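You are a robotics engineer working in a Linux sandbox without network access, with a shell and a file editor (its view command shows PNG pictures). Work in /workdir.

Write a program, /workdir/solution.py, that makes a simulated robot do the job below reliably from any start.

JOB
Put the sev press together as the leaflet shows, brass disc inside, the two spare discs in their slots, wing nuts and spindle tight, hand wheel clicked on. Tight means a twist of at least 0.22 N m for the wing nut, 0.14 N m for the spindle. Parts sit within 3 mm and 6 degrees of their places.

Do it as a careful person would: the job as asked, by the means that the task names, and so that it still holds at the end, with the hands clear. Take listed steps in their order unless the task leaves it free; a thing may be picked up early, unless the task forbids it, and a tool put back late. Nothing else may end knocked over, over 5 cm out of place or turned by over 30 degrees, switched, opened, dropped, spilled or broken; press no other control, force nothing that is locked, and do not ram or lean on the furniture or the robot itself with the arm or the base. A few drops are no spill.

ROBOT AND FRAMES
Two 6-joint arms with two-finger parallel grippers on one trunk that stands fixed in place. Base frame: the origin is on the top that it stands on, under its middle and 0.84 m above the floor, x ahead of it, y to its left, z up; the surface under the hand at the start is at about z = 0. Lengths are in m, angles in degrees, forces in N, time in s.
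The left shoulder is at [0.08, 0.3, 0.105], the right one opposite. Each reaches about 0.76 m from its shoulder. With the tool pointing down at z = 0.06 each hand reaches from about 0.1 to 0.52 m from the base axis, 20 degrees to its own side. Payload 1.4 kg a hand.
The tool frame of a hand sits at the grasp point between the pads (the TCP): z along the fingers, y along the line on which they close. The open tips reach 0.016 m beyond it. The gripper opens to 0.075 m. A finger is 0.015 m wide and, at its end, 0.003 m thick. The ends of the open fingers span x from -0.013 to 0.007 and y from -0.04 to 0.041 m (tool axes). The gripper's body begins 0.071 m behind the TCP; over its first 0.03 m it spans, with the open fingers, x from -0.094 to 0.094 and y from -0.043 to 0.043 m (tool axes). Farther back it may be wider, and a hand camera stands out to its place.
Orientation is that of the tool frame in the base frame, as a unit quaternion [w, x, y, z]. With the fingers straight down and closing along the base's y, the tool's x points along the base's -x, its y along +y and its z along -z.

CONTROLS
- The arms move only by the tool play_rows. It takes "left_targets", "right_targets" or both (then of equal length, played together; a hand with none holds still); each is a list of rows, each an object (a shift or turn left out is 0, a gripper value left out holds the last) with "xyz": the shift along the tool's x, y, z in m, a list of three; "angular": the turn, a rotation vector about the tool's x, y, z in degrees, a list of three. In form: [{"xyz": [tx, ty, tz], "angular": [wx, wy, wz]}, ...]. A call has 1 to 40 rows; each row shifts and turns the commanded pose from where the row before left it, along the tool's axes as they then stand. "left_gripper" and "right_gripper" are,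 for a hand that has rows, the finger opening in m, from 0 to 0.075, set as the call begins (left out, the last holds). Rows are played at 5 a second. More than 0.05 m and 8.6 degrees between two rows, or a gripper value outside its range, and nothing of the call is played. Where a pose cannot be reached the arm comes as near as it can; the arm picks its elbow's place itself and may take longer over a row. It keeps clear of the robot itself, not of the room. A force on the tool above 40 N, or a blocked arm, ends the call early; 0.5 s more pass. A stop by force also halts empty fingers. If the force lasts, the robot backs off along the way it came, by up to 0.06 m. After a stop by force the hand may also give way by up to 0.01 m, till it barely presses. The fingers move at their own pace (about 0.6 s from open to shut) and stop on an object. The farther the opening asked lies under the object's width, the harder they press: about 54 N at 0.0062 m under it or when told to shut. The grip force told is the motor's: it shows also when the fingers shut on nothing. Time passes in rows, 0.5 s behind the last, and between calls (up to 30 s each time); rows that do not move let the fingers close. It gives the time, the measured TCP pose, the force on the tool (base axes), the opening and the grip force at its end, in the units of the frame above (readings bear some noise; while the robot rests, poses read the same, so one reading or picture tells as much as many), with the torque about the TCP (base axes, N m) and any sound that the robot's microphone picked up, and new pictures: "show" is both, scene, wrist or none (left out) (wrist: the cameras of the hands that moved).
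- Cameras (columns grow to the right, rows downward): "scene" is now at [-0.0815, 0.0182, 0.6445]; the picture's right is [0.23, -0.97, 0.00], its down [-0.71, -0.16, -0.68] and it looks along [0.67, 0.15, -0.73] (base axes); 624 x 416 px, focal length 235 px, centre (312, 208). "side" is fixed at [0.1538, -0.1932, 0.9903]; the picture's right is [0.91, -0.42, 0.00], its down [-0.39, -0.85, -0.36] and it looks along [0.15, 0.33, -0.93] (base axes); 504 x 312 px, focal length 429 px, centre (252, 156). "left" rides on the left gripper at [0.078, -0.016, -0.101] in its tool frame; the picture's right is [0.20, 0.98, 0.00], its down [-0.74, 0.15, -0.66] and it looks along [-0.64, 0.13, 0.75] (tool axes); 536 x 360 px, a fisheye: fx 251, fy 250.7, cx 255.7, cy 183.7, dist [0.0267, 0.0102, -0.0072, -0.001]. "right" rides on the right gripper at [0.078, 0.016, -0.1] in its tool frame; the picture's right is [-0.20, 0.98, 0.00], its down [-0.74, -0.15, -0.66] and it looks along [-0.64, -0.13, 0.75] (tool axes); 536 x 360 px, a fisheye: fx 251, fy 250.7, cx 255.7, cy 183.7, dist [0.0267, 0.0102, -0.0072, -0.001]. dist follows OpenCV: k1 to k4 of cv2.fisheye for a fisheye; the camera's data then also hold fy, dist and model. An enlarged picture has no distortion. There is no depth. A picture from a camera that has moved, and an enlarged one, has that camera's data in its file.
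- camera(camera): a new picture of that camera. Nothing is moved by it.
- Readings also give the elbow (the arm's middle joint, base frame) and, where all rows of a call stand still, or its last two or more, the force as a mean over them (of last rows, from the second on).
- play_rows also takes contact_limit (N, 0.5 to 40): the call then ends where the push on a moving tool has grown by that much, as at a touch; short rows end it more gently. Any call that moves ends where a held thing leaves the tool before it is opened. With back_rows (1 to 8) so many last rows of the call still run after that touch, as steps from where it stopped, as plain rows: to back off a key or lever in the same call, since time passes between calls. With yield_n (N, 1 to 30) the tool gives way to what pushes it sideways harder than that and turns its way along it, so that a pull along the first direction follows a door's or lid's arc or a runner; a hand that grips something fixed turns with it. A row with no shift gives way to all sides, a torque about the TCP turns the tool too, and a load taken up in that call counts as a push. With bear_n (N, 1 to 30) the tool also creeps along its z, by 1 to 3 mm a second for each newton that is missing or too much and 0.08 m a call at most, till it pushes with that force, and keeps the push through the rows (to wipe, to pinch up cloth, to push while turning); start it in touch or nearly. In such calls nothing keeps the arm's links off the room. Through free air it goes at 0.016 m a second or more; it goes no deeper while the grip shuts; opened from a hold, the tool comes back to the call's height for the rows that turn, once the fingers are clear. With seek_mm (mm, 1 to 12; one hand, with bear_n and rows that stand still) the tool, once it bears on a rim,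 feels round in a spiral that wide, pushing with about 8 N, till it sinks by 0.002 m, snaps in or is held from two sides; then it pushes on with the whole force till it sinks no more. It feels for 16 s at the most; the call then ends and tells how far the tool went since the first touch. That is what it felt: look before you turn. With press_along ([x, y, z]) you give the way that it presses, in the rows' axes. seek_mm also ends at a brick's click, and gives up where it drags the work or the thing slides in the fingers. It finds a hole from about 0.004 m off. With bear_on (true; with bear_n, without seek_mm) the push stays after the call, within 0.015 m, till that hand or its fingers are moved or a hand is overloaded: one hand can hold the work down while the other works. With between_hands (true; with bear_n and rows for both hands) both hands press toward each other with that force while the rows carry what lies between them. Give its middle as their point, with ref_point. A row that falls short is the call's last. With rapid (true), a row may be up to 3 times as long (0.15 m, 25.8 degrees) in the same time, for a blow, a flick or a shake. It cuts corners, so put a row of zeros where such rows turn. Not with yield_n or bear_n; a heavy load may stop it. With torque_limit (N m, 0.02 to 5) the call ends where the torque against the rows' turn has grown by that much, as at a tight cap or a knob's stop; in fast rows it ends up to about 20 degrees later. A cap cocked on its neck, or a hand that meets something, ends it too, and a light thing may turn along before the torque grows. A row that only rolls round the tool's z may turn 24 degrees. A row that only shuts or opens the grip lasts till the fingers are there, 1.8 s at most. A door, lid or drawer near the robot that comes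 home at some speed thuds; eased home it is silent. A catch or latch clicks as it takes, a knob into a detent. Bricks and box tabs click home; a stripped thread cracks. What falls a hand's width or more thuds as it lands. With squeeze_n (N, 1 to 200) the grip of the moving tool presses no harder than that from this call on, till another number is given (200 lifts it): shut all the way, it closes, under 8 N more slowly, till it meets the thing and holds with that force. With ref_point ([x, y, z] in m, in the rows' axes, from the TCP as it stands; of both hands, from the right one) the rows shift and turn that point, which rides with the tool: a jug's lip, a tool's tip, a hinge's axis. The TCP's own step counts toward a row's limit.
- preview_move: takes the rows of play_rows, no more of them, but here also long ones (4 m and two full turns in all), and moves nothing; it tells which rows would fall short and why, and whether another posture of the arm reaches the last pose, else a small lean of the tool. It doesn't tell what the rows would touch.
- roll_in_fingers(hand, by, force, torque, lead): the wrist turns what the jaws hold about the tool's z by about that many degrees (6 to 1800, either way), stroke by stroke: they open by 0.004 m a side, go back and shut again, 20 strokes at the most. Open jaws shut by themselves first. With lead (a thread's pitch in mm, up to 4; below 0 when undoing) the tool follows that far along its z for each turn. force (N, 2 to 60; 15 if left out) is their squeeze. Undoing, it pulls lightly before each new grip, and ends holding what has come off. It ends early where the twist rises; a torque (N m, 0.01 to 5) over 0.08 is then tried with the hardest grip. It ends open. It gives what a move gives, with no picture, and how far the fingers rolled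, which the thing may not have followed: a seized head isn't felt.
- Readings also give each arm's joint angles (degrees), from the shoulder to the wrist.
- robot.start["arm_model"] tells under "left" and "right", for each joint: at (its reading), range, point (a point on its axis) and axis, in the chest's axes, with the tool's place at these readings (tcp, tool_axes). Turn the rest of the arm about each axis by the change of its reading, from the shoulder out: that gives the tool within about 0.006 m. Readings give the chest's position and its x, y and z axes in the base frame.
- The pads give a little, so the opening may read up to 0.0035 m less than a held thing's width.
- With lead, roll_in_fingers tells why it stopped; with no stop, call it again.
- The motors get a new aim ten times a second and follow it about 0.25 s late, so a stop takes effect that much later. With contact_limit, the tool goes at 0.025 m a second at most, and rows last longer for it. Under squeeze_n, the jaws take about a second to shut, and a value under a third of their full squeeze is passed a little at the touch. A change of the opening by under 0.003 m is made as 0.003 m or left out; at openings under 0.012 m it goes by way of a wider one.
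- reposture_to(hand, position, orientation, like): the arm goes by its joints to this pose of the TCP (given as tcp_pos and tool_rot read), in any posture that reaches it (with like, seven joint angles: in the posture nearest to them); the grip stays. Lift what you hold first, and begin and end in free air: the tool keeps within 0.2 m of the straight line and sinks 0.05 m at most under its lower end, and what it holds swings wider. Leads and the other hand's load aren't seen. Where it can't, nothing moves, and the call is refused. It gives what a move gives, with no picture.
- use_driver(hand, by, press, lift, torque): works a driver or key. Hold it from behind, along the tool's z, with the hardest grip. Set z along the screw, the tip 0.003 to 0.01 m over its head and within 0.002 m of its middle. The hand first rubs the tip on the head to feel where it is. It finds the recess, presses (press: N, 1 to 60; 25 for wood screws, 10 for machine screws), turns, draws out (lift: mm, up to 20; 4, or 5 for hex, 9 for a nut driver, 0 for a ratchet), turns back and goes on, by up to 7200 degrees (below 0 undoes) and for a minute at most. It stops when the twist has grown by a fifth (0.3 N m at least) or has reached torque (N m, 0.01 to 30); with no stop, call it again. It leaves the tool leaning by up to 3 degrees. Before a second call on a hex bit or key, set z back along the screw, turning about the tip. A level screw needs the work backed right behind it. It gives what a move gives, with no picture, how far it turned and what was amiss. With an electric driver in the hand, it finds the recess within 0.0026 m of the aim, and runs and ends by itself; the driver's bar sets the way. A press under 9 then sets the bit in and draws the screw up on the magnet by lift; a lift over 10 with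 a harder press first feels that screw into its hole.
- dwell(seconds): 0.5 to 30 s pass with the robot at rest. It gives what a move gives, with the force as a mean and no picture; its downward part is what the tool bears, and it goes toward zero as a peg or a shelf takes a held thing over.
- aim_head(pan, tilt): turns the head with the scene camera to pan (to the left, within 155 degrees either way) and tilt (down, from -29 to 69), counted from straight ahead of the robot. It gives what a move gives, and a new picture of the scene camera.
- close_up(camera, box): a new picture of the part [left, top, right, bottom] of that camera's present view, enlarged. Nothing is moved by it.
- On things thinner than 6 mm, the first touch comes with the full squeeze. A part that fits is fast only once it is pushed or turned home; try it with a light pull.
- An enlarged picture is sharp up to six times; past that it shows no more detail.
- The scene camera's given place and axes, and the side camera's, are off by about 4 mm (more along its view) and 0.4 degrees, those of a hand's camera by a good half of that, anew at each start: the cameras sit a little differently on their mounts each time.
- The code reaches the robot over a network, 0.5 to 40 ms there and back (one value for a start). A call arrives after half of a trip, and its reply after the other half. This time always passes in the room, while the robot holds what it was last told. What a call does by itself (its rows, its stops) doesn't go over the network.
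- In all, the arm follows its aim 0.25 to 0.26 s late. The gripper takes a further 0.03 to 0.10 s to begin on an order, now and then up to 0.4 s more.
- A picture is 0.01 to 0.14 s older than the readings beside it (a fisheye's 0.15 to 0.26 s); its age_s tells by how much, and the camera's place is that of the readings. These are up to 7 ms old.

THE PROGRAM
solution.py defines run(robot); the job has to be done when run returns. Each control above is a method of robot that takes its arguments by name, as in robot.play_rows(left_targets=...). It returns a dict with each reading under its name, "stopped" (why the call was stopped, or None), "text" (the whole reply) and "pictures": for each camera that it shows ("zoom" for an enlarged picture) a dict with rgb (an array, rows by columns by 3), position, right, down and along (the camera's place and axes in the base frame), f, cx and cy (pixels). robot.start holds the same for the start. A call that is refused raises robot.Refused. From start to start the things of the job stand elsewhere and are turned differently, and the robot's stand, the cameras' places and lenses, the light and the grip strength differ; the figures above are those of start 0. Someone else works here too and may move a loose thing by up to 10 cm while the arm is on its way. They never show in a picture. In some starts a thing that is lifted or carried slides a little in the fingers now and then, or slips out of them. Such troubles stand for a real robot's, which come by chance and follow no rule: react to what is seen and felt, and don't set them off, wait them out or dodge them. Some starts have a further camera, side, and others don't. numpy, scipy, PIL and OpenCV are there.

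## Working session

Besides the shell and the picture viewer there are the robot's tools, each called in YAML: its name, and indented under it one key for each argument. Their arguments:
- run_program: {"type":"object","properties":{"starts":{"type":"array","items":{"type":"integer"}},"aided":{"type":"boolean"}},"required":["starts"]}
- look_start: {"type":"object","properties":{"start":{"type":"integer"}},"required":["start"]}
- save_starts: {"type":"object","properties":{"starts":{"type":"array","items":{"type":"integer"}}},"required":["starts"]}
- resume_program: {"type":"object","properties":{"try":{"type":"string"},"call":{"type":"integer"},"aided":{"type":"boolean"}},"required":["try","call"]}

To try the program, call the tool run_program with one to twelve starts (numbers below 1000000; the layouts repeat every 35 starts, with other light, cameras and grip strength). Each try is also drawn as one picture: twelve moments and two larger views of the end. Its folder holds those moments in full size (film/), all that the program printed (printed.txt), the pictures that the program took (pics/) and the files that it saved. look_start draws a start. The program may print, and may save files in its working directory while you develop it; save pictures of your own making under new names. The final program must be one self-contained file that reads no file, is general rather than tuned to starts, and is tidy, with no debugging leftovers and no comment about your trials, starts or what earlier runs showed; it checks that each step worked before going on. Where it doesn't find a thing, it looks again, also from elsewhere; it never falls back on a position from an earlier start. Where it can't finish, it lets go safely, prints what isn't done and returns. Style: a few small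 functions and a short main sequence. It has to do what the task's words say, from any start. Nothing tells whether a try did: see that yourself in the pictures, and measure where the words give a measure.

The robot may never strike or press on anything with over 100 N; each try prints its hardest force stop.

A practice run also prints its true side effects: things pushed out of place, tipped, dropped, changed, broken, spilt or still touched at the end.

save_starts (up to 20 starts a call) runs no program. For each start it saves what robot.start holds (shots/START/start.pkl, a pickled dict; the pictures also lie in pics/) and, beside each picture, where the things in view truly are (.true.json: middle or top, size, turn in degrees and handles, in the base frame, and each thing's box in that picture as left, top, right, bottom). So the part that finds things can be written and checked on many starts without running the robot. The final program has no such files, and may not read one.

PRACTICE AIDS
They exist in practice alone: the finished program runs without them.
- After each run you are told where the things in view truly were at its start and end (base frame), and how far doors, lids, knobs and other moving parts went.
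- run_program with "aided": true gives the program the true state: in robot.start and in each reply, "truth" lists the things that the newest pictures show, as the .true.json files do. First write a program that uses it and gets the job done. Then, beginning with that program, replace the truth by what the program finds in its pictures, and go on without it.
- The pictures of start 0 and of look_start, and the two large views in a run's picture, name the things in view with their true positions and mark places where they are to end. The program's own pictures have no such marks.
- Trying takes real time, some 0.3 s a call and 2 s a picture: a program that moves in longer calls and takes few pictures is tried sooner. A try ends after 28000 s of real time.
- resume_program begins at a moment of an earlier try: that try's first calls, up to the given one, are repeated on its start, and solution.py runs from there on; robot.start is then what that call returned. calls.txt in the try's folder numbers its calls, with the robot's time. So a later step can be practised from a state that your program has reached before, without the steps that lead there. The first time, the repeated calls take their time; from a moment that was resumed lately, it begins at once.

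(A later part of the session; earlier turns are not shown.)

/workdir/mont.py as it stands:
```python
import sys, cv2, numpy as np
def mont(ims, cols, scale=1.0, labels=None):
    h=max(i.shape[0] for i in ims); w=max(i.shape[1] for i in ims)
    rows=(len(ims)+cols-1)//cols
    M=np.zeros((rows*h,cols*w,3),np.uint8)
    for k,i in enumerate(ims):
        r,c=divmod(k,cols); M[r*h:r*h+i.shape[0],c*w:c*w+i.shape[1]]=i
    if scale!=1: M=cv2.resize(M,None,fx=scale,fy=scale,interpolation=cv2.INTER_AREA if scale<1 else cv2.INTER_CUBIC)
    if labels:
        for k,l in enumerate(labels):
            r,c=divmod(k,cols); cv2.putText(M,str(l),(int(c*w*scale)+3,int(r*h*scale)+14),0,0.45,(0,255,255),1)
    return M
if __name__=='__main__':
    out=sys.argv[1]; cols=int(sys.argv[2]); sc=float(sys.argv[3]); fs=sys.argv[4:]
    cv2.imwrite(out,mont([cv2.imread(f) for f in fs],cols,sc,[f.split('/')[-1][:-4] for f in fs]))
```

```bash
cd /workdir; cat hand.py
```

```text
from core import *

# ----------------------------------------------------------------- the kit

DOWN = np.diag([-1.0, 1, -1, 1])
CAMERA_BODY = [Solid(circle(19, 88, -18, 8), -131, -93), Solid(rect(-15, 88, -20, 6), -142, -112)]
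MOTOR_ROOM = np.array([(0, 84, -45), (0, 50, -45), (0, 50, -45)])
FLOUR_BOWL = [Solid(rect(-200, 400, -500, -150), 0, 90)]
RAILS = [Solid(rect(37 - half, 37 + half, y + side - 5, y + side + 5), 0, 17)
         for y, half in ((235, 29), (305, 23)) for side in (-14, 14)]
LEAFLET = [Solid(rect(185 + height / 4, 600, -60, 400), 0, height + 40) for height in range(0, 200, 40)]

# Each part's shape and its holder on the mat, where it is looked for first.
HOLDERS = {
    'bowl': ('bowl', -120, 295, 8), 'star disc': ('disc', 42, 135, 8), 'ribbon disc': ('disc', 42, 175, 8),
    'first spacer': ('spacer', -35, 245, 8), 'second spacer': ('spacer', -35, 300, 8),
    'cradle': ('cradle', 115, 235, 16), 'brass disc': ('brass disc', 37, 305, 16), 'ring': ('ring', 37, 235, 16),
    'barrel': ('barrel', -120, 195, 8), 'piston': ('piston', -127, 118, 8), 'bridge': ('bridge', 115, 5, 16),
    'first nut': ('nut', -127, -25, 8), 'second nut': ('nut', -127, -75, 8),
    'spindle': ('spindle', -35, 185, 9), 'wheel': ('wheel', -127, 42, 8)}
STANDING = np.array([0.5, 0.5, 0.1, 0.1, 0.1, 0.3])


def tool_pose(point, yaw, lean, tilt=0):
    """The tool at a point, turned by yaw, with its fingers swung forward by lean and to the left by tilt."""
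    return frame(point, (0, 0, yaw)) @ frame(turn=(tilt, 0, 0)) @ frame(turn=(0, -lean, 0)) @ DOWN


def cloud(shape):
    """Points all over the surface of a shape."""
    points = []
    for solid in shape:
        ticks = [np.linspace(a, b, 2 + int((b - a) / 5)) for a, b in zip(solid.corners.min(0), solid.corners.max(0))]
        grid = np.stack(np.meshgrid(*ticks), -1).reshape(-1, 3)
        depth = (grid @ solid.planes[:, :3].T + solid.planes[:, 3]).max(1)
        points += [grid[(depth < 0.5) & (depth > -5)], solid.corners]
    return np.concatenate(points)


class Obstacles:
    """A map of heights with a margin round everything, against which poses of the hand are checked."""

    def __init__(self, scene, width, margin, without=()):
        self.kinematics, self.offsets = scene.kinematics, scene.offsets
        carried = [name for name in scene.shape if scene.parent[name] == 'tool' and name != 'fingers']
        self.points = np.concatenate([cloud(gripper_shape(width) + gripper_shape(max(width - 15, 0)) + CAMERA_BODY)]
                                     + [apply(scene.local[name], cloud(scene.shape[name])) for name in carried])
        things = [apply(scene.pose(name), solid.corners) for name in scene.shape
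                  if name not in ('fingers', 'mat', *carried, *without) for solid in scene.shape[name]]
        self.heights = np.zeros((700, 700), np.float32)
        self.draw(things)
        disc = cv2.getStructuringElement(cv2.MORPH_ELLIPSE, (margin // 2 * 2 + 1,) * 2)
        self.heights = np.maximum(cv2.dilate(self.heights, disc) + margin * (self.heights > 0), 8)
        self.draw([apply(scene.pose('mat'), solid.corners) for solid in FLOUR_BOWL + RAILS + LEAFLET])
        self.heights[:, int((scene.wall - margin / 2) / 2) + 300:] = 900

    def draw(self, things):
        for corners in things:
            layer = np.zeros_like(self.heights)
            outline = cv2.convexHull(np.rint(corners[:, 1::-1] / 2 + (300, 200)).astype(np.int32))
            cv2.fillConvexPoly(layer, outline, float(corners[:, 2].max()))
            self.heights = np.maximum(self.heights, layer)

    def clear(self, points):
        cells = np.rint(points[:, :2] / 2 + (200, 300)).astype(int).clip(0, 699)
        return (points[:, 2] > self.heights[cells[:, 0], cells[:, 1]]).all()

    def clear_for(self, pose):
        return self.clear(apply(pose, self.points))

    def reached(self, poses):
        """Whether the arm reaches all the poses, with its joints clear."""
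        angles = None
        for pose in poses:
            angles = self.kinematics.inverse(pose, angles)
            if angles is None:
                return False
            low, high = self.kinematics.range.T + self.offsets
            motors = self.kinematics.motors(angles)
            if ((angles < low).any() or (angles > high).any() or not self.clear(motors + MOTOR_ROOM)
                    or norm(apply(pose, CAMERA_BODY[0].centre) - self.kinematics.points[1]) < 80):
                return False
        return True


def detour(pose, chance):
    """A random pose above and behind a pose, partly turned toward an easy posture of the arm."""
    point = pose[:3, 3] + (chance.uniform(-80, 10), chance.uniform(-40, 20), 0)
    point[2] = chance.uniform(point[2], max(point[2], 270))
    easy = tool_pose(point, np.degrees(np.arctan2(point[1] - 300, point[0] - 60)), 35)
    return frame(point - pose[:3, 3]) @ pose @ frame(turn=turn_of(inv(pose) @ easy) * min(1, chance.uniform(0, 1.3)))


def chained(stops, step):
    return [pose for a, b in zip(stops, stops[1:]) if apart(a, b) > 0.01 for pose in between(a, b, step)]


def apart(a, b):
    return norm((a - b)[:3, 3]) + 2 * norm(turn_of(inv(a) @ b))


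def route(scene, width, goal):
    """A short, free way from the tool's pose to the goal, as a list of stops. Only its ends may be tight."""
    start, chance = scene.pose('tool'), np.random.default_rng(0)
    ways = [[start, raised(start, a), raised(goal, b), goal] for a in (0, 40, 80, 120) for b in (0, 40, 80, 120)]
    ways += [[start, detour(start, chance), detour(goal, chance), goal] for _ in range(300)]
    ways.sort(key=lambda stops: sum(map(apart, stops, stops[1:])))
    for margin, end_margin in ((20, 5), (12, 3), (6, 0)):
        wide, tight = Obstacles(scene, width, margin), Obstacles(scene, width, end_margin)
        for stops in ways:
            poses = chained(stops, 12)
            ends = [min(apart(pose, start), apart(pose, goal)) for pose in poses]
            if (all((wide if end > 70 else tight).clear_for(pose) for pose, end in zip(poses, ends) if end > 15)
                    and wide.reached([pose for pose, end in zip(poses, ends) if end > 15])):
                return stops[1:]
    raise Trouble('no free way')


class Hand:
    """The left arm with its camera. Poses are true poses in the room, as the scene knows them."""

    def __init__(self, robot):
        self.robot, self.held = robot, None
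        self.scene = Scene(Kinematics(robot.start), ['mat', 'base', *HOLDERS])
        self.note(robot.start)
        mount = inv(self.reading) @ Picture(robot.start['pictures']['left']).pose
        self.scene.put('camera', 'tool', mount, (1.3, 1.3, 2.5, 0.25, 0.25, 0.25))

    def note(self, reply):
        """Takes in new readings; what was learnt about the old posture fades with the way moved."""
        scene = self.scene
        self.reply, self.reading, self.width = reply, read_pose(reply), reply['left_grip_width'] * 1000
        self.aim = self.reading
        angles = scene.kinematics.inverse(self.reading, scene.angles)
        kept, slot = np.exp(-np.abs(angles - scene.angles).max() / 20), scene.slots['tool']
        scene.angles, scene.shape['fingers'] = angles, gripper_shape(self.width)
        scene.local['tool'] = frame(scene.local['tool'][:3, 3] * kept, turn_of(scene.local['tool']) * kept)
        scene.cov[slot] *= kept
        scene.cov[:, slot] *= kept
        scene.doubt('tool', np.array([0.5, 0.5, 0.5, 0.3, 0.3, 0.3]) * np.sqrt(1 - kept ** 2))

    @property
    def pose(self):
        return self.scene.pose('tool')

    def as_read(self, pose):
        """What the readings will tell when the tool truly is at this pose."""
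        scene = self.scene
        angles = scene.kinematics.inverse(pose @ inv(scene.local['tool']), scene.angles)
        if angles is None:
            raise Trouble('out of reach')
        return scene.kinematics.forward(angles - scene.offsets)[0]

    def play(self, poses, width=None, rest=0, touching=False, **options):
        """One row to each pose, then rows of rest. Returns why it stopped early, or None.

        The arm is soft: in touch, its aim stays beyond where it has got to.
        """
        read = [self.aim] + [self.as_read(pose) for pose in poses]
        steps = [inv(a) @ b for a, b in zip(read, read[1:])]
        rows = [{'xyz': list(step[:3, 3] / 1000), 'angular': list(turn_of(step))} for step in steps] + [{}] * rest
        if width is not None:
            options['left_gripper'] = float(np.clip(width, 0, 75)) / 1000
        for first in range(0, len(rows), 40):
            self.note(self.robot.play_rows(left_targets=rows[first:first + 40], **options))
            if self.reply['stopped'] or 'out of reach' in self.reply['text']:
                return self.reply['stopped'] or 'out of reach'
        if touching:
            self.aim = read[-1]

    def move(self, *stops, step=30, **options):
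        return self.play(chained([self.pose @ inv(self.reading) @ self.aim, *stops], step), **options)

    def approach(self, goal, points, within=0.6, slack=1.0, tries=7):
        """Comes down on the goal in shrinking steps, steering the points (tool axes) to their places there."""
        middle = np.mean(points, 0)
        for _ in range(tries):
            miss = apply(goal, points) - apply(self.pose, points)
            step, turn = miss.mean(0), turn_of(inv(self.pose) @ goal)
            if norm(miss[:, :2], axis=1).max() < within and -slack < step[2] < 1 and norm(turn) < 1.2:
                return True
            step *= (0.9, 0.9, 0.6 * (step[2] < 0 or step[2] > 1))
            steer = 0.9 if norm(turn) > 0.6 or len(points) > 1 else 0
            self.move(frame(step) @ self.pose @ frame(middle, steer * turn) @ frame(-middle))
        return False

    def travel(self, goal, width=None):
        stopped = self.move(*route(self.scene, max(self.width, width or 0), goal), width=width, rest=1)
        if stopped:
            raise Trouble(stopped)

    def pictures(self, *spots):
        """The hand camera's picture, and an enlarged one round each (point, radius)."""
        taken = [Picture(self.robot.camera(camera='left')['pictures']['left'])]
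        for point, radius in spots:
            seen = apply(inv(self.scene.pose('camera')), point)
            half = np.clip(radius * taken[0].focal / norm(seen), 40, 150)
            centre = taken[0].project(seen).clip(half, taken[0].size - half)
            box = np.r_[centre - half, centre + half].astype(int).tolist()
            taken.append(Picture(self.robot.close_up(camera='left', box=box)['pictures']['zoom']))
        return taken

    def look(self, *spots, reaches=(5, 4, 3, 2.5, 2, 1.5, 1.5)):
        """Takes pictures and brings the scene up to date. Returns how well each body fits."""
        scene, self.seen = self.scene, self.pictures(*spots)
        names = [name for name in scene.shape if name != 'fingers']
        if self.held:
            scene.hunt(self.seen[0], *self.held)
        moves = scene.chain('camera')[1][3:]
        unsure = np.sqrt(np.linalg.eigvalsh(moves @ scene.cov @ moves.T).max())
        if unsure > 0.8:
            scene.aim_camera(self.seen[0], names, min(3 * unsure, 8))
            reaches = (8, 6, *reaches)
        self.fits = scene.update(self.seen, names, reaches)
        return self.fits


def find_kit(hand):
    """Finds the mat and the base with the head camera, turning the head if they don't show."""
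    scene, data = hand.scene, hand.robot.start['pictures']['scene']
    for pan in (15, 35, -5, None):
        picture = Picture(data)
        score, pose = search(picture, picture.pose, SHAPES['base'][:1] + SHAPES['mat'], frame((360, 120, 0)), 200,
                             np.arange(-21, 22, 3), 4)
        if score > 0.45:
            break
        if pan is None:
            raise Trouble('the press base is not in sight')
        data = hand.robot.aim_head(pan=pan, tilt=50)['pictures']['scene']
    scene.put('mat', None, pose, (10, 10, 0.5, 0.1, 0.1, 1.5))
    scene.put('base', 'mat', np.eye(4), STANDING)
    scene.shape.update(mat=SHAPES['mat'], base=SHAPES['base'])
    scene.wall = apply(pose, SHAPES['mat'][0].corners)[:, 1].max()
    for name, (kind, *place) in HOLDERS.items():
        scene.put(name, 'mat', frame(place), STANDING)
        scene.shape[name] = SHAPES[kind]


def gauge_camera(hand):
    """Learns how the camera sits on the hand from the outline of the open fingers."""
    scene = hand.scene
    shapes, scene.shape = scene.shape, {'fingers': finger_outline(hand.width)}
    fits = scene.update(hand.pictures((apply(hand.pose, (0, 0, 5)), 60)), ['fingers'], (10, 8, 6, 4, 3, 2, 1.5, 1.5))
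    scene.shape = shapes
    return fits['fingers']


def find_wall(hand):
    """The side wall runs along x beyond the mat. Where its foot doesn't show, it counts as touching the mat."""
    scene, picture = hand.scene, hand.seen[0]
    view, corners = inv(scene.pose('camera')), apply(scene.pose('mat'), SHAPES['mat'][0].corners)
    along, across = np.arange(-60, 200, 2) + corners[:, 0].min(), np.arange(6, 90) + corners[:, 1].max()
    lines = apply(view, np.stack([*np.meshgrid(along, across), np.zeros((len(across), len(along)))], -1))
    scores = picture.agreement(lines, picture.normals(lines[30], np.tile(view[:3, 0], (len(along), 1))))
    scene.wall = across[scores.argmax()] - 2 if scores.max() > 0.4 else across[0]


VIEWS = [((-70, 240, 165), 0, 3), ((-80, 130, 200), -35, 12), ((-90, 10, 150), -65, 8)]


def survey(hand):
    """Looks over the kit from several sides, which also gauges the arm."""
    hand.look()
    for point, yaw, lean in VIEWS:
        hand.travel(hand.scene.pose('mat') @ tool_pose(point, yaw, lean))
        hand.look()
        if yaw == 0:
            find_wall(hand)
```

```bash
cd /workdir; cat skills.py; cat solution.py; cat dbg.py
```

```text
from hand import *

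ROUND = np.arange(-180, 180, 10)


class Grip:
    """How a part is taken: a point of the part goes to a spot of the pads, as seen at the part's seat."""

    def __init__(self, point, yaw, lean, width, spot=(0, 8), tilt=0, squeeze=30, turns=ROUND):
        self.point, self.width, self.squeeze, self.turns = np.array(point, float), width, squeeze, turns
        self.spot = np.array([spot[0], 0, spot[1]], float)
        self.axes = frame(point, (0, 0, yaw))
        self.tool = tool_pose(point, yaw, lean, tilt) @ frame(-self.spot)


GRIPS = {
    'bowl': Grip((-32.4, 8.7, 19), -105, 0, 1, spot=(-3, 8), tilt=15),
    'disc': Grip((0, 0, 40), 0, 0, 3, turns=(0, 180)),
    'spacer': Grip((0, 0, 43), -30, 38, 19.7, spot=(0, 9)),
    'cradle': Grip((-19.8, -19.8, 12), -45, 31, 3.4, spot=(2.3, 11.3), squeeze=45, turns=(0, 180)),
    'brass disc': Grip((0, 0, 1.5), -90, 37, 51, spot=(2, 11), squeeze=20),
    'ring': Grip((0, 0, 2), -90, 37, 51, spot=(2, 11), squeeze=5),
    'barrel': Grip((0, 0, 58), -40, 18, 51),
    'piston': Grip((0, 0, 47), -40, 26, 14, spot=(0, 10)),
    'bridge': Grip((0, 0, 14), -62, 27, 25.8, spot=(2, 13), turns=(0, 180)),
    'nut': Grip((0, 0, 7), 0, 28, 14.4, spot=(2, 13), turns=(0, 180)),
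    'spindle': Grip((0, 0, 39), 15, 30, 26.7, spot=(0, 9), turns=np.arange(-180, 180, 30)),
    'wheel': Grip((0, 0, 16), -35, 30, 45, spot=(0, 9), turns=np.arange(-180, 180, 45)),
}


def grip_of(name):
    return GRIPS[HOLDERS[name][0]]


def best_turn(scene, name, opening):
    """Of the turns that leave a part looking the same, the one with the most room for the hand."""
    grip, part = grip_of(name), scene.pose(name)
    turns = sorted(grip.turns, key=lambda turn: abs(yaw_of(part @ spin(turn) @ grip.axes)))
    for margin in (14, 9, 5, 2, 0):
        obstacles = Obstacles(scene, opening, margin, without=[name])
        for turn in turns:
            poses = [raised(part @ spin(turn) @ grip.tool, height) for height in (0, 20, 45)]
            if all(map(obstacles.clear_for, poses)) and obstacles.reached(poses):
                return turn
    raise Trouble(f'no room to take the {name}')


def spot_on(scene, name):
    corners = np.concatenate([solid.corners for solid in scene.shape[name]])
    centre = (corners.min(0) + corners.max(0)) / 2
    return apply(scene.pose(name), centre), norm(corners - centre, axis=1).max() + 12


def pick(hand, name):
    scene, grip = hand.scene, grip_of(name)
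    opening = min(grip.width + 16, 75)
    turn = spin(best_turn(scene, name, opening))
    scene.put(name, scene.parent[name], scene.local[name] @ turn, STANDING)
    hand.travel(raised(scene.pose(name) @ grip.tool, 45), opening)
    hand.look(spot_on(scene, name))
    hand.move(raised(scene.pose(name) @ grip.tool, 12), step=12, rest=1)
    hand.look(spot_on(scene, name))
    hand.approach(scene.pose(name) @ grip.tool, [grip.spot], 0.7, 0.7)
    hand.play([], width=0, rest=6, squeeze_n=grip.squeeze)
    held = inv(hand.pose) @ scene.pose(name)
    held[1, 3] -= apply(held, grip.point)[1]
    scene.put(name, 'tool', held, (0.4, 0.2, 0.4, 0.7, 1.5, 1), grip.axes)
    hand.held = name, grip.axes
    hand.look(spot_on(scene, name))
    hand.move(raised(hand.pose, 45), step=12)


class Seat:
    """Where a part ends on the base. Heights of its foot: clear of all, where it starts in, where it is let go."""

    def __init__(self, x, y, z, clear, entry, release, yaw=0, tilt=0, keys=((0, 0, 0),)):
        self.pose, self.clear, self.entry, self.release = frame((x, y, z), (0, 0, yaw)), clear, entry, release
        self.tilt, self.keys = frame(turn=(tilt, 0, 0)), np.array(keys, float)

    def at(self, height):
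        return raised(self.pose, height - self.pose[2, 3]) @ self.tilt


HOLES = ((0, POST_Y, 0), (0, -POST_Y, 0))
SEATS = {
    'bowl': Seat(0, 0, 22, 45, 24, 22),
    'star disc': Seat(-49, 32, 22, 48, 35, 22, yaw=-90, tilt=2),
    'ribbon disc': Seat(-49, -32, 22, 48, 35, 22, yaw=-90, tilt=2),
    'first spacer': Seat(0, -POST_Y, 22, 186, 155, 44),
    'second spacer': Seat(0, POST_Y, 22, 186, 155, 44),
    'cradle': Seat(0, 0, 72, 186, 155, 73, keys=HOLES),
    'brass disc': Seat(0, 0, 77.6, 115, 99, 94.5, tilt=18),
    'ring': Seat(0, 0, 80.6, 115, 99, 94.5, tilt=18),
    'barrel': Seat(0, 0, 83.7, 105, 90.5, 83.7),
    'piston': Seat(0, 0, 80.6, 167, 153, 99),
    'bridge': Seat(0, 0, 155, 188, 176.5, 155, keys=HOLES),
    'first nut': Seat(0, POST_Y, 162, 190, 176, 169, yaw=15),
    'second nut': Seat(0, -POST_Y, 162, 190, 176, 169, yaw=0),
    'spindle': Seat(0, 0, 143, 185, 172, 165),
    'wheel': Seat(0, 0, 190, 218, 204, 190),
}


def on_base(scene, name):
    return inv(scene.pose('base')) @ scene.pose(name)


def holding_at(scene, name, height):
    """The tool's pose that puts the held part in line with its seat, its foot at this height."""
    return scene.pose('base') @ SEATS[name].at(height) @ inv(scene.local[name])


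def line_up(hand, name, height, within=0.5, aside=(0, 0)):
    scene = hand.scene
    hand.approach(frame((*aside, 0)) @ holding_at(scene, name, height), apply(scene.local[name], SEATS[name].keys), within)


def look_at_seat(hand, name):
    scene, seat = hand.scene, SEATS[name]
    return hand.look(spot_on(scene, name), (apply(scene.pose('base') @ seat.at(seat.entry), seat.keys[0]), 30))


def bring(hand, name):
    """Carries the held part over its seat."""
    scene, seat = hand.scene, SEATS[name]
    hand.travel(holding_at(scene, name, seat.clear))
    scene.doubt(name, (0.5, 0.1, 0.5, 0.3, 1, 0.5), grip_of(name).axes)
    look_at_seat(hand, name)
    line_up(hand, name, seat.clear - 4, 1.3)


def press_in(hand, name, direction):
    """Presses the lined-up part down; if it catches on the rim, slides it to and fro there. Whether it went in."""
    scene, seat, start = hand.scene, SEATS[name], hand.pose
    side = apply(spin(direction), (5, 0, 0))
    sweep = [frame(k * side) @ raised(start, -6) for k in (0, -1, 1, 0)]
    for stops in ([], sweep):
        hand.move(*stops, raised(start, -12), step=2, touching=True, rest=1)
        if on_base(scene, name)[2, 3] < max(seat.entry - 4, (seat.entry + seat.release) / 2):
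            return True
    return False


def insert(hand, name):
    """Lines the held part up over the rim of its seat and lowers it in; if it catches, lifts it and tries again."""
    scene, seat, grip = hand.scene, SEATS[name], grip_of(name)
    for count in range(10):
        hand.move(holding_at(scene, name, seat.entry + 8), step=6)
        look_at_seat(hand, name)
        line_up(hand, name, seat.entry + 2, aside=apply(spin(137 * count), (0.5 * np.sqrt(count), 0, 0))[:2])
        if press_in(hand, name, yaw_of(scene.pose(name) @ grip.axes) + 60 * count):
            hand.move(holding_at(scene, name, seat.release - 3), step=8, touching=True, rest=1)
            return
        scene.doubt(name, (0.2, 0.1, 0.2, 0.3, 0.7, 0.3), grip.axes)
    raise Trouble(f'the {name} does not go in')


def dip(hand, name):
    """A flat part as wide as the cup goes in with its far edge first, up to the cup's wall."""
    scene, seat = hand.scene, SEATS[name]
    hand.move(holding_at(scene, name, seat.entry + 4), step=6)
    look_at_seat(hand, name)
    line_up(hand, name, seat.release, aside=(0, 1))
    hand.move(frame((0, -3, 0)) @ hand.pose, touching=True, rest=1)
    look_at_seat(hand, name)


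def let_go(hand, name, rise=25):
    scene, seat = hand.scene, SEATS[name]
    hand.move(hand.pose, touching=True)
    hand.play([], width=grip_of(name).width + 8, rest=2, touching=True)
    scene.put(name, 'base', seat.pose, (0.7, 0.7, 1.5, 1.5, 1.5, 2))
    hand.held = None
    hand.move(raised(hand.pose, rise), step=8, rest=1)
    hand.look(spot_on(scene, name))


def place(hand, name):
    pick(hand, name)
    bring(hand, name)
    (dip if name in ('brass disc', 'ring') else insert)(hand, name)
    let_go(hand, name)
import sys; sys.path.insert(0,'/workdir')
from dbg import *
from skills import *
FROM=None; FIRST='bowl'; LAST='bridge'
def run(robot):
    if FROM: h=restore(robot,f'/workdir/runs/{FROM}/ck_{FIRST}.pkl')
    else: h=Hand(Proxy(robot)); find_kit(h); gauge_camera(h); survey(h)
    L=list(SEATS)
    for n in L[L.index(FIRST):L.index(LAST)+1]:
        checkpoint(h,n); place(h,n); print(n,fmt(rel(h.scene,n)),round(h.fits.get(n,0),2))
    checkpoint(h,L[min(L.index(LAST)+1,14)])
# development helpers: overlays, truth comparison, saving state
import pickle, time, sys, os
import hand as H
from hand import *
from mont import mont
np.set_printoptions(precision=2,suppress=True,linewidth=200)
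N=[0]; T0=time.time()
def overlay(scene,pic,names=None):
    im=pic.data['rgb'][...,::-1].copy(); im=cv2.convertScaleAbs(im,alpha=max(1,95/im.mean()))
    view=inv(scene.pose('camera'))
    for n,(P,_) in scene.visible_edges(pic,names or list(k for k in scene.shape if k!='fingers'),5).items():
        for u,v in (pic.project(apply(view@scene.pose(n),P))-.5).round().astype(int): im[v,u]=(255,0,255)
    return im
def rel(scene,name,to='base'):
    E=inv(scene.pose(to))@scene.pose(name); return np.r_[E[:3,3],turn_of(E)]
def vec(E): return np.r_[E[:3,3],turn_of(E)]
def truth(reply): return {t['name']+str(i if t['name'] in('wing nut','black spacer') else ''):t for i,t in enumerate(reply.get('truth') or [])}
def state(hand):
    return pickle.dumps({k:v for k,v in vars(hand).items() if k not in('robot','seen','reply')})
_look=Hand.look
def look(self,*a,**k):
    before=state(self); p0=self.pose; f=_look(self,*a,**k); N[0]+=1; os.makedirs('ov',exist_ok=True)
    cv2.imwrite(f'ov/{N[0]:03d}.jpg',mont([overlay(self.scene,p) for p in self.seen],len(self.seen)),[1,92])
    pickle.dump(dict(before=before,pics=[p.data for p in self.seen],kw=k),open(f'ov/{N[0]:03d}.pkl','wb'))
    print(f"look {N[0]} t={self.reply['time']:.0f} d={vec(inv(p0)@self.pose)}",' '.join(f'{n[:3]+n[-2:]}:{v*100:.0f}' for n,v in sorted(f.items())),file=open('looks.txt','a'))
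    return f
Hand.look=look

def log(*a): print(*a,file=open('trace.txt','a'))
def fmt(v,n=1): return '['+' '.join(f'{x:.{n}f}' for x in v)+']'
_play=Hand.play
def play(self,poses,width=None,rest=0,**k):
    st=_play(self,poses,width,rest,**k); S=self.scene; r=self.reply
    held=[n for n in HOLDERS if S.parent[n]=='tool']; n=held[0] if held else 'tool'
    who=sys._getframe(1).f_code.co_name; who=sys._getframe(2).f_code.co_name if who=='move' else who
    log(f"#{self.robot.n} t{r['time']:.0f} {who} n{len(poses)} {n} {fmt(rel(S,n))} miss {fmt((self.pose-poses[-1])[:3,3]) if len(poses) else ''} w{self.width:.1f}/{r['left_grip_force']:.0f} F{fmt(r['left_wrist_force'])} Tz{r['left_wrist_torque'][2]}",st or '',*[f'{k}:{v}' for k,v in r.items() if 'reach' in k or 'sound' in k or 'heard' in k])
    if st: print('STOP',self.robot.n,st[:90])
    return st
Hand.play=play
def look2(self,*a,**k):
    f=look(self,*a,**k); S=self.scene; n=CUR[0]
    if n: log(f"   look {N[0]} {n} fit {f.get(n,0):.2f} base {f.get('base',0):.2f} at {fmt(rel(S,n))}", f"inhand {fmt(np.r_[apply(S.local[n],K.grip_of(n).point)-K.grip_of(n).spot,turn_of(S.local[n]@K.grip_of(n).tool)])}" if S.parent[n]=='tool' else '')
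    return f
Hand.look=look2; CUR=[None]
import skills as K
class Proxy:
    def __init__(s,r,n=0): s.r=r; s.n=n; s.start=r.start; s.Refused=r.Refused
    def __getattr__(s,k):
        def f(**a): s.n+=1; return getattr(s.r,k)(**a)
        return f
def checkpoint(h,name):
    CUR[0]=name; pickle.dump((h.robot.n,N[0],state(h)),open(f'ck_{name}.pkl','wb')); log('=====',name,h.robot.n,f'real {time.time()-T0:.0f}'); print('==',name,'call',h.robot.n,'t',h.reply['time'],flush=True)
def restore(robot,path):
    n,N[0],st=pickle.load(open(path,'rb')); h=Hand.__new__(Hand); h.held=None; vars(h).update(pickle.loads(st)); h.robot=Proxy(robot,n); h.reply=robot.start
    for k in HOLDERS:
        if k in h.scene.shape: h.scene.shape[k]=SHAPES[HOLDERS[k][0]]
    return h
```

View /workdir/start0/pics/000_scene.png

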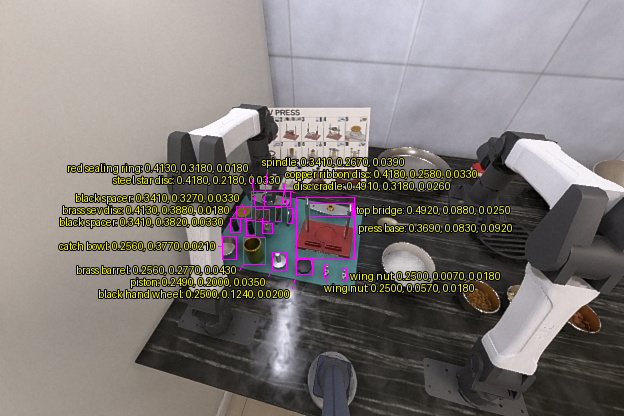

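```bash
cd /workdir; ls runs; cat t23.py off.py fit.py t25.py; cat runs/015_start12/printed.txt | tail -30; tail -30 runs/015_start12/trace.txt
```

```text
003_start0
004_start4
005_start9
006_start12
006_start5
007_start0
008_start9
009_start9
010_start9
011_start9
012_start9
013_start12
014_start12
014_start5
014_start9
015_start1
015_start12
015_start9
016_start9
017_start12
017_start2
017_start9
018_start9
# overlay at high magnification: python t23.py run:look:idx[:x0,y0,size] ...
from off import *
import dbg; Hand.look=dbg._look
ims=[]
for a in sys.argv[1:]:
    run,k,i,*box=a.split(':'); h,p=redo(run,k); pic=p[int(i)]; S=h.scene
    x0,y0,w=map(int,box[0].split(',')) if box else (0,0,pic.size.max())
    f=600/w; im=pic.data['rgb'][y0:y0+w,x0:x0+w,::-1].copy(); im=cv2.convertScaleAbs(im,alpha=max(1,110/im.mean())); im=cv2.resize(im,None,fx=f,fy=f,interpolation=cv2.INTER_CUBIC)
    view=inv(S.pose('camera'))
    for n,(P,_) in S.visible_edges(pic,[n for n in S.shape if n!='fingers'],5).items():
        for u,v in ((pic.project(apply(view@S.pose(n),P))-(x0,y0))*f-.5).round().astype(int):
            if u>=0 and v>=0: im[v:v+2,u:u+2]=(0,255,0)
    ims.append(im)
cv2.imwrite('tmp/a.png',dbg.mont(ims,2))
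# offline: redo a look, back-project pixels
import pickle,glob,sys
from hand import *
import hand as H
np.set_printoptions(precision=2,suppress=True,linewidth=200)
def redo(run,k,update=True,fix=None):
    d=pickle.load(open(sorted(glob.glob(f'runs/{run}*/ov/{int(k):03d}.pkl'),key=len)[0],'rb'))
    h=Hand.__new__(Hand); h.held=None; vars(h).update(pickle.loads(d['before']))
    S=h.scene
    S.shape['base']=SHAPES['base']
    for n in HOLDERS:
        if n in S.shape: S.shape[n]=SHAPES[HOLDERS[n][0]]
    pics=[Picture(p) for p in d['pics']]
    h.pictures=lambda *a: pics; h.seen=pics
    if fix: fix(h)
    if update: Hand.look(h,**d['kw'])
    return h,pics
def ray(h,pic,uv,to='base'):
    C=inv(h.scene.pose(to))@h.scene.pose('camera'); d=pic.data
    v=np.array([(uv[0]-d['cx'])/d['f'],(uv[1]-d['cy'])/d['f'],1]); return C[:3,3],C[:3,:3]@v
def at_z(h,pic,uv,z,to='base'):
    o,v=ray(h,pic,uv,to); return o+v*(z-o[2])/v[2]
def over(h,pic,uv,xy,to='base'):
    o,v=ray(h,pic,uv,to); t=((np.array(xy)-o[:2])@v[:2])/(v[:2]@v[:2]); return o+v*t
# bundle adjustment of shape parameters over saved looks
from off import *
import dbg
def edge_idx(pic,shape,pose,gap=4):
    ends=np.concatenate([s.segments(inv(pose)[:3,3]) for s in shape]); run=ends[:,1]-ends[:,0]; L=norm(run,axis=1)
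    share=L*pic.focal/norm(apply(pose,ends.mean(1)),axis=1)/gap; tot=np.r_[0,np.cumsum(share)]; m=np.arange(.5,tot[-1]); k=np.searchsorted(tot,m)-1
    return k,(m-tot[k])/share[k],run[k]/L[k,None]
def pts(shape,pose,k,f):
    e=np.concatenate([s.segments(inv(pose)[:3,3]) for s in shape]); return e[k,0]+f[:,None]*(e[k,1]-e[k,0])
def fit(looks,name,make,par,free,reaches=(8,6,5,4,3,3,2,2,1.5,1.5),psd=(1,.3),show=None):
    V=[]
    for run,k in looks:
        h,p=redo(run,k); S=h.scene; view=inv(S.pose('camera'))
        V.append(dict(p=p,T=view@S.pose(name),T0=view@S.pose(name),occ=[(S.shape[n],view@S.pose(n)) for n in S.shape if n!=name]))
    par=dict(par); n=len(free)
    for reach in reaches:
        sh=make(**par); shs=[make(**{**par,q:par[q]+1e-3}) for q in free]
        A=np.eye(n+6*len(V))*0.3; b=np.zeros(len(A)); tot=[]
        for i,v in enumerate(V):
            T=v['T']; sl=slice(n+6*i,n+6*i+6); w0=np.repeat(1/np.array(psd)**2,3); A[sl,sl]+=np.diag(w0); d=inv(v['T0'])@T; b[sl]-=w0*np.r_[d[:3,3],turn_of(d)]
            for pic in v['p']:
                k,f,t=edge_idx(pic,sh,T); P=pts(sh,T,k,f); X=apply(T,P); ok=pic.shows(X); ok[ok]=unhidden(X[ok],v['occ']+[(sh,T)])
                if ok.sum()<5: continue
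                k,f,t,P,X=k[ok],f[ok],t[ok],P[ok],X[ok]; px=pic.project(X); N=pic.normals(X,t@T[:3,:3].T); r=reach*np.sqrt(pic.focal/250)
                miss,clear=pic.nearest_edges(px,N,r)
                sl3=np.stack([((pic.project(X+e)-px)*N).sum(1) for e in np.eye(3)/100],1)*100@T[:3,:3]
                J=np.zeros((len(P),len(A))); J[:,sl]=np.c_[sl3,np.radians(np.cross(P,sl3))]
                for j,s2 in enumerate(shs): J[:,j]=((pts(s2,T,k,f)-P)*sl3).sum(1)*1e3
                sp=np.hypot(.6,.1*norm(sl3,axis=1)); w=clear/(1+(miss/(.5*r))**2)**2/sp**2/4
                A+=(J.T*w)@J; b+=(J.T*w)@miss; tot.append(clear*np.exp(-.5*(miss/sp/1.3)**2))
        x=np.linalg.solve(A,b)
        for j,q in enumerate(free): par[q]+=x[j]
        for i,v in enumerate(V): v['T']=v['T']@frame(*x[n+6*i:n+6*i+6].reshape(2,3))
    sd=np.sqrt(np.diag(inv(A)))
    print('fit',np.concatenate(tot).mean().round(3),' '.join(f'{q}={par[q]:.2f}({sd[j]:.2f})' for j,q in enumerate(free)))
    for v in V: d=inv(v['T0'])@v['T']; print('  pose change',d[:3,3],turn_of(d))
    if show:
        ims=[]; sh=make(**par)
        for i,j in show:
            v=V[i]; pic=v['p'][j]; P,_=edge_points(pic,sh,v['T'],5); X=apply(v['T'],P); X=X[unhidden(X,v['occ']+[(sh,v['T'])])]
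            im=pic.data['rgb'][...,::-1].copy(); im=cv2.convertScaleAbs(im,alpha=max(1,110/im.mean())); im=cv2.resize(im,None,fx=1.4,fy=1.4,interpolation=cv2.INTER_CUBIC)
            for u,w in (pic.project(X)*1.4-.5).round().astype(int): im[w:w+2,u:u+2]=(0,255,0)
            ims.append(im)
        cv2.imwrite('tmp/a.png',dbg.mont(ims,2))
    return par
from fit import *
import dbg,re,io,contextlib; Hand.look=dbg._look
def looks(name,n=99,runs=('015_start12','015_start1')):
    return [(r,int(m.group(1))) for r in runs for m in list(re.finditer(r'look (\d+) '+name+' fit (0.[4-9])',open(f'runs/{r}/trace.txt').read()))[:n]]
def go(name,make,par,**k):
    s=io.StringIO()
    with contextlib.redirect_stdout(s): fit(k.pop('L',None) or looks(name),name,make,par,list(par),reaches=(5,4,3,3,2,2,1.5,1.5),psd=(.4,.4),**k)
    print(name,s.getvalue().split('\n')[0],flush=True)
if __name__=='__main__':
    go('barrel',lambda r,b,z0,z1:[tube(r,z0,z1,b)],dict(r=25.5,b=22.32,z0=0,z1=69))
    go('brass disc',lambda r,z0,z1:[tube(r,z0,z1)],dict(r=25.5,z0=0,z1=3))
    go('ring',lambda r,b,z0,z1:[tube(r,z0,z1,b)],dict(r=25.5,b=21.5,z0=0,z1=4))
    go('piston',lambda r,s,z0,z1,z2:[tube(r,z0,z1),tube(s,z1,z2)],dict(r=21,s=6.98,z0=0,z1=14.2,z2=54))
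    go('cradle',lambda w,e,z0,z1,h,r,b,z2,o:[Solid(lozenge(w,e),z0,z1,[circle(o),circle(h,0,62),circle(h,0,-62)]),tube(r,z1,z2,b)],dict(w=30.5,e=14,z0=0,z1=5.6,h=6.26,r=29.74,b=26.38,z2=18.5,o=20.5))
    go('bridge',lambda w,e,z0,z1,h,r,b,z2:[Solid(lozenge(w,e),z0,z1,[circle(h,0,62),circle(h,0,-62)]),tube(r,z1,z2,b)],dict(w=27.8,e=13.8,z0=0,z1=7.6,h=3.74,r=12.89,b=6.68,z2=17.4))
    go('star disc',lambda r,t:[tube(r,-t,t,pose=raised(UPRIGHT,25.5))],dict(r=25.5,t=1.5))
== bowl call 9 t 7.9
bowl [-0.2 1.9 21.7 -0.3 0.2 1.1] 0.83
== star disc call 46 t 39.0
star disc [-49.3 32.8 21.7 -0.3 -2.3 -90.3] 0.79
== ribbon disc call 83 t 70.6
ribbon disc [-49.6 -31.2 21.9 -2.3 -0.3 -89.3] 0.73
== first spacer call 119 t 100.8
first spacer [-1.1 -62.4 22.3 -0.4 -0.6 -0.4] 0.84
== second spacer call 187 t 153.7
second spacer [-0.4 62.5 21.9 -0.5 -1.3 0.1] 0.85
== cradle call 226 t 187.9
cradle [0.4 -0.6 71.7 0.1 -0.2 0.4] 0.84
== brass disc call 269 t 223.2
brass disc [-0.0 -0.0 77.7 0.0 -0.1 -0.0] 0.98
== ring call 305 t 253.5
ring [-0.3 0.0 80.0 -0.1 -0.0 -0.1] 0.21
== barrel call 342 t 289.1
barrel [-0.6 0.2 80.5 1.5 3.2 0.7] 0.59
== piston call 378 t 317.9
piston [0.0 0.0 80.6 -0.1 0.0 0.0] 0.01
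== bridge call 414 t 346.4
bridge [0.7 -0.3 155.0 0.2 0.0 0.1] 0.82
== first nut call 454 t 377.2
   look 72 bridge fit 0.85 base 0.72 at [115.0 5.2 15.7 0.1 -0.2 0.1] 
#421 t352 approach n1 tool [111.8 8.3 47.5 80.1 133.5 -19.1] miss [-1.4 -0.5 -1.4] w42.0/0 F[-2.8 0.0 -0.6] Tz0.0 
#422 t353 approach n1 tool [113.5 8.8 46.3 80.0 133.3 -18.9] miss [0.6 0.0 2.0] w42.0/0 F[-1.1 -0.3 0.5] Tz-0.03 
#423 t353 approach n1 tool [111.8 8.6 42.0 79.9 133.4 -19.1] miss [-1.2 -0.2 -1.8] w42.0/0 F[-0.4 0.6 0.9] Tz-0.01 
#424 t354 approach n1 tool [112.2 9.3 40.6 79.9 133.5 -19.1] miss [-0.6 0.5 -1.5] w42.0/0 F[-1.1 0.8 0.0] Tz0.0 
#425 t355 approach n1 tool [113.6 8.4 42.0 79.9 133.5 -18.9] miss [0.7 -0.5 0.4] w42.0/0 F[1.4 0.4 0.1] Tz0.01 
#426 t356 approach n1 tool [113.6 8.7 42.1 79.9 133.5 -18.9] miss [0.6 -0.1 0.1] w42.0/0 F[-0.7 0.2 0.6] Tz-0.02 
#427 t358 pick n0 tool [113.0 9.0 41.0 80.3 133.5 -19.1] miss  w25.3/28 F[-1.8 0.0 -0.5] Tz-0.01 
   look 73 bridge fit 0.85 base 0.75 at [114.9 5.6 15.8 0.2 -0.3 -0.0] inhand [-0.9 0.1 -1.5 -0.2 -0.0 0.2]
#430 t359 pick n4 bridge [111.2 6.0 53.8 0.2 1.0 0.1] miss [-3.0 0.4 -7.0] w25.3/28 F[-0.5 -0.1 -1.3] Tz0.0 
#431 t363 travel n14 bridge [-1.5 0.4 190.4 0.4 0.0 0.3] miss [-1.5 0.2 2.4] w25.3/28 F[-0.1 0.0 -1.9] Tz0.0 
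   look 74 bridge fit 0.81 base 0.76 at [-1.0 -0.6 190.6 0.6 -0.0 0.1] inhand [-0.8 0.1 -1.5 -0.3 -0.1 0.3]
#435 t364 approach n1 bridge [0.9 -0.8 186.8 0.3 -0.2 -0.2] miss [0.9 -0.9 0.1] w25.3/27 F[0.9 -0.8 0.2] Tz0.01 
#436 t365 approach n1 bridge [0.3 0.9 183.8 -0.3 0.2 -0.1] miss [0.3 1.1 -1.3] w25.3/28 F[1.6 0.3 -0.9] Tz0.0 
#437 t366 insert n1 bridge [0.3 0.6 183.6 0.0 0.1 0.1] miss [0.4 0.6 -0.3] w25.3/28 F[0.1 0.6 -2.1] Tz-0.01 
   look 75 bridge fit 0.82 base 0.71 at [1.0 1.4 183.8 0.2 0.2 0.1] inhand [-0.8 0.1 -1.5 -0.3 -0.1 0.3]
#441 t367 approach n1 bridge [-0.3 1.0 181.5 -0.2 -0.0 0.1] miss [-0.4 1.0 1.2] w25.3/28 F[0.4 -0.1 -0.2] Tz-0.03 
#442 t367 approach n1 bridge [0.2 -0.4 178.4 0.1 -0.2 0.1] miss [0.1 -0.6 -1.0] w25.3/28 F[1.8 -0.8 -0.1] Tz-0.03 
#443 t368 approach n1 bridge [0.6 -0.0 178.2 -0.0 -0.2 0.3] miss [0.5 0.0 0.0] w25.3/28 F[0.1 0.3 -1.2] Tz-0.02 
#444 t369 approach n1 bridge [0.5 -0.0 178.2 0.1 -0.2 -0.1] miss [0.3 -0.0 0.1] w25.3/28 F[0.1 -0.2 -1.4] Tz0.0 
#445 t370 approach n1 bridge [-0.5 0.3 178.3 -0.1 -0.1 -0.0] miss [-0.6 0.4 0.2] w25.3/28 F[1.8 -0.1 0.7] Tz0.01 
#446 t370 approach n1 bridge [-0.8 -0.3 178.2 -0.2 -0.0 -0.0] miss [-0.8 -0.3 0.1] w25.3/28 F[-0.1 0.9 -1.5] Tz0.0 
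#447 t371 approach n1 bridge [-0.4 -0.4 178.5 0.1 0.0 -0.0] miss [-0.3 -0.4 0.5] w25.3/28 F[-0.8 0.6 -1.3] Tz-0.03 
#448 t372 insert n4 bridge [0.4 -0.5 168.1 0.2 0.5 -0.0] miss [0.9 -0.2 -0.4] w25.3/27 F[0.3 -0.2 -0.2] Tz0.02 
#449 t374 insert n3 bridge [1.1 -0.1 154.8 -0.0 -0.2 0.1] miss [1.0 -0.1 3.6] w25.3/28 F[2.3 0.2 1.4] Tz-0.02 
#450 t375 let_go n1 bridge [0.8 -0.1 155.0 0.0 0.1 0.1] miss [-0.2 0.0 0.3] w25.3/27 F[-1.4 0.2 -1.9] Tz0.0 
#451 t376 let_go n0 bridge [2.2 -0.9 155.7 -0.0 -0.2 0.2] miss  w33.5/0 F[0.1 0.7 0.0] Tz0.03 
#452 t377 let_go n4 tool [2.5 3.2 209.0 79.5 133.0 -19.2] miss [2.5 0.4 3.6] w33.5/0 F[-0.5 0.3 -0.1] Tz0.02 
   look 76 bridge fit 0.82 base 0.64 at [0.7 -0.3 155.0 0.2 0.0 0.1] 
===== first nut 454 real 565
```

```bash
cd /workdir; grep -n "bowl" runs/017_start9/trace.txt | head -50; python t23.py 017_start9:5:1 017_start9:7:1 017_start9:8:1 017_start9:10:1
```

```text
4:===== bowl 9 real 11
6:   look 5 bowl fit 0.83 base 0.00 at [-120.0 294.3 8.0 -0.0 0.0 140.3] 
8:   look 6 bowl fit 0.81 base 0.00 at [-120.0 294.1 7.9 -0.0 0.0 140.5] 
16:   look 7 bowl fit 0.75 base 0.00 at [-119.3 297.1 6.1 0.3 -0.3 140.4] inhand [-2.7 -0.7 1.9 0.2 -0.2 -0.4]
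17:#25 t22 pick n4 bowl [-118.0 297.2 49.2 0.3 -0.5 140.5] miss [1.4 -0.0 -2.0] w4.2/29 F[-1.0 0.0 -1.5] Tz-0.01 
18:#26 t27 travel n20 bowl [-1.7 -1.4 46.7 -0.3 0.3 0.0] miss [-1.4 -1.4 1.8] w4.2/30 F[-0.3 0.8 -1.2] Tz0.01 
19:   look 8 bowl fit 0.65 base 0.66 at [-3.3 -1.9 45.9 0.0 0.1 -0.1] inhand [-2.7 -1.0 2.3 0.1 0.0 -0.3]
20:#30 t28 approach n1 bowl [0.2 -0.8 43.4 -0.0 0.0 0.1] miss [0.5 -0.7 0.3] w4.2/30 F[0.9 -0.2 0.2] Tz0.0 
21:#31 t29 approach n1 bowl [-0.0 0.8 41.6 0.2 -0.0 0.1] miss [-0.1 0.8 -0.3] w4.2/29 F[-0.2 0.7 -1.2] Tz-0.04 
22:#32 t30 insert n2 bowl [-0.7 0.1 33.0 0.1 0.1 -0.1] miss [-0.6 0.1 1.0] w3.9/29 F[0.5 -1.1 -0.2] Tz0.0 
23:   look 9 bowl fit 0.41 base 0.57 at [0.0 0.4 33.4 0.4 0.2 -0.2] inhand [-2.7 -1.0 2.2 0.2 0.0 -0.2]
24:#36 t31 approach n1 bowl [1.2 -0.1 29.1 0.3 0.2 -0.1] miss [1.1 -0.1 0.1] w3.9/29 F[0.3 1.0 0.4] Tz-0.04 
25:#37 t32 approach n1 bowl [-0.2 0.8 26.3 0.4 0.2 -0.2] miss [-0.3 0.8 -0.9] w3.9/29 F[0.5 -0.7 0.6] Tz-0.04 
26:#38 t32 approach n1 bowl [-0.3 0.7 26.2 0.4 0.2 -0.2] miss [-0.4 0.6 0.1] w3.9/29 F[-0.1 0.1 -1.0] Tz0.0 
27:#39 t33 approach n1 bowl [1.3 0.6 24.6 0.3 0.1 -0.0] miss [1.1 0.6 -1.6] w3.9/28 F[0.9 -2.1 -0.2] Tz0.02 
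28:#40 t34 approach n1 bowl [-0.1 -0.8 24.0 0.3 0.1 -0.2] miss [-0.1 -0.8 -1.4] w3.9/29 F[-1.0 0.1 -0.7] Tz0.0 
29:#41 t35 approach n1 bowl [-0.1 -0.4 24.1 0.4 0.2 -0.2] miss [-0.0 -0.3 -1.1] w3.9/29 F[0.5 -0.6 -0.6] Tz0.02 
30:#42 t36 approach n1 bowl [-0.5 0.4 24.3 0.5 0.3 -0.0] miss [-0.5 0.3 -0.9] w3.9/28 F[0.6 -0.1 -0.7] Tz-0.01 
31:#43 t38 press_in n7 bowl [0.2 -0.1 22.3 0.4 -0.3 -0.1] miss [0.4 -0.4 9.6] w3.9/28 F[-0.3 -0.7 3.5] Tz0.02 
32:#44 t39 insert n1 bowl [0.6 0.2 22.4 0.3 -0.2 -0.1] miss [0.5 0.2 3.4] w3.9/28 F[0.1 -1.1 -0.1] Tz0.01 
33:#45 t39 let_go n1 bowl [0.6 0.5 23.0 0.6 -0.3 -0.2] miss [0.0 0.2 0.5] w3.9/28 F[0.0 -0.4 -0.8] Tz0.02 
34:#46 t40 let_go n0 bowl [0.8 0.6 24.0 0.5 -0.4 -0.2] miss  w9.7/0 F[-0.3 -1.0 -0.5] Tz0.02 
36:   look 10 bowl fit 0.54 base 0.66 at [1.3 1.6 19.4 1.9 -0.6 -0.2] 
```

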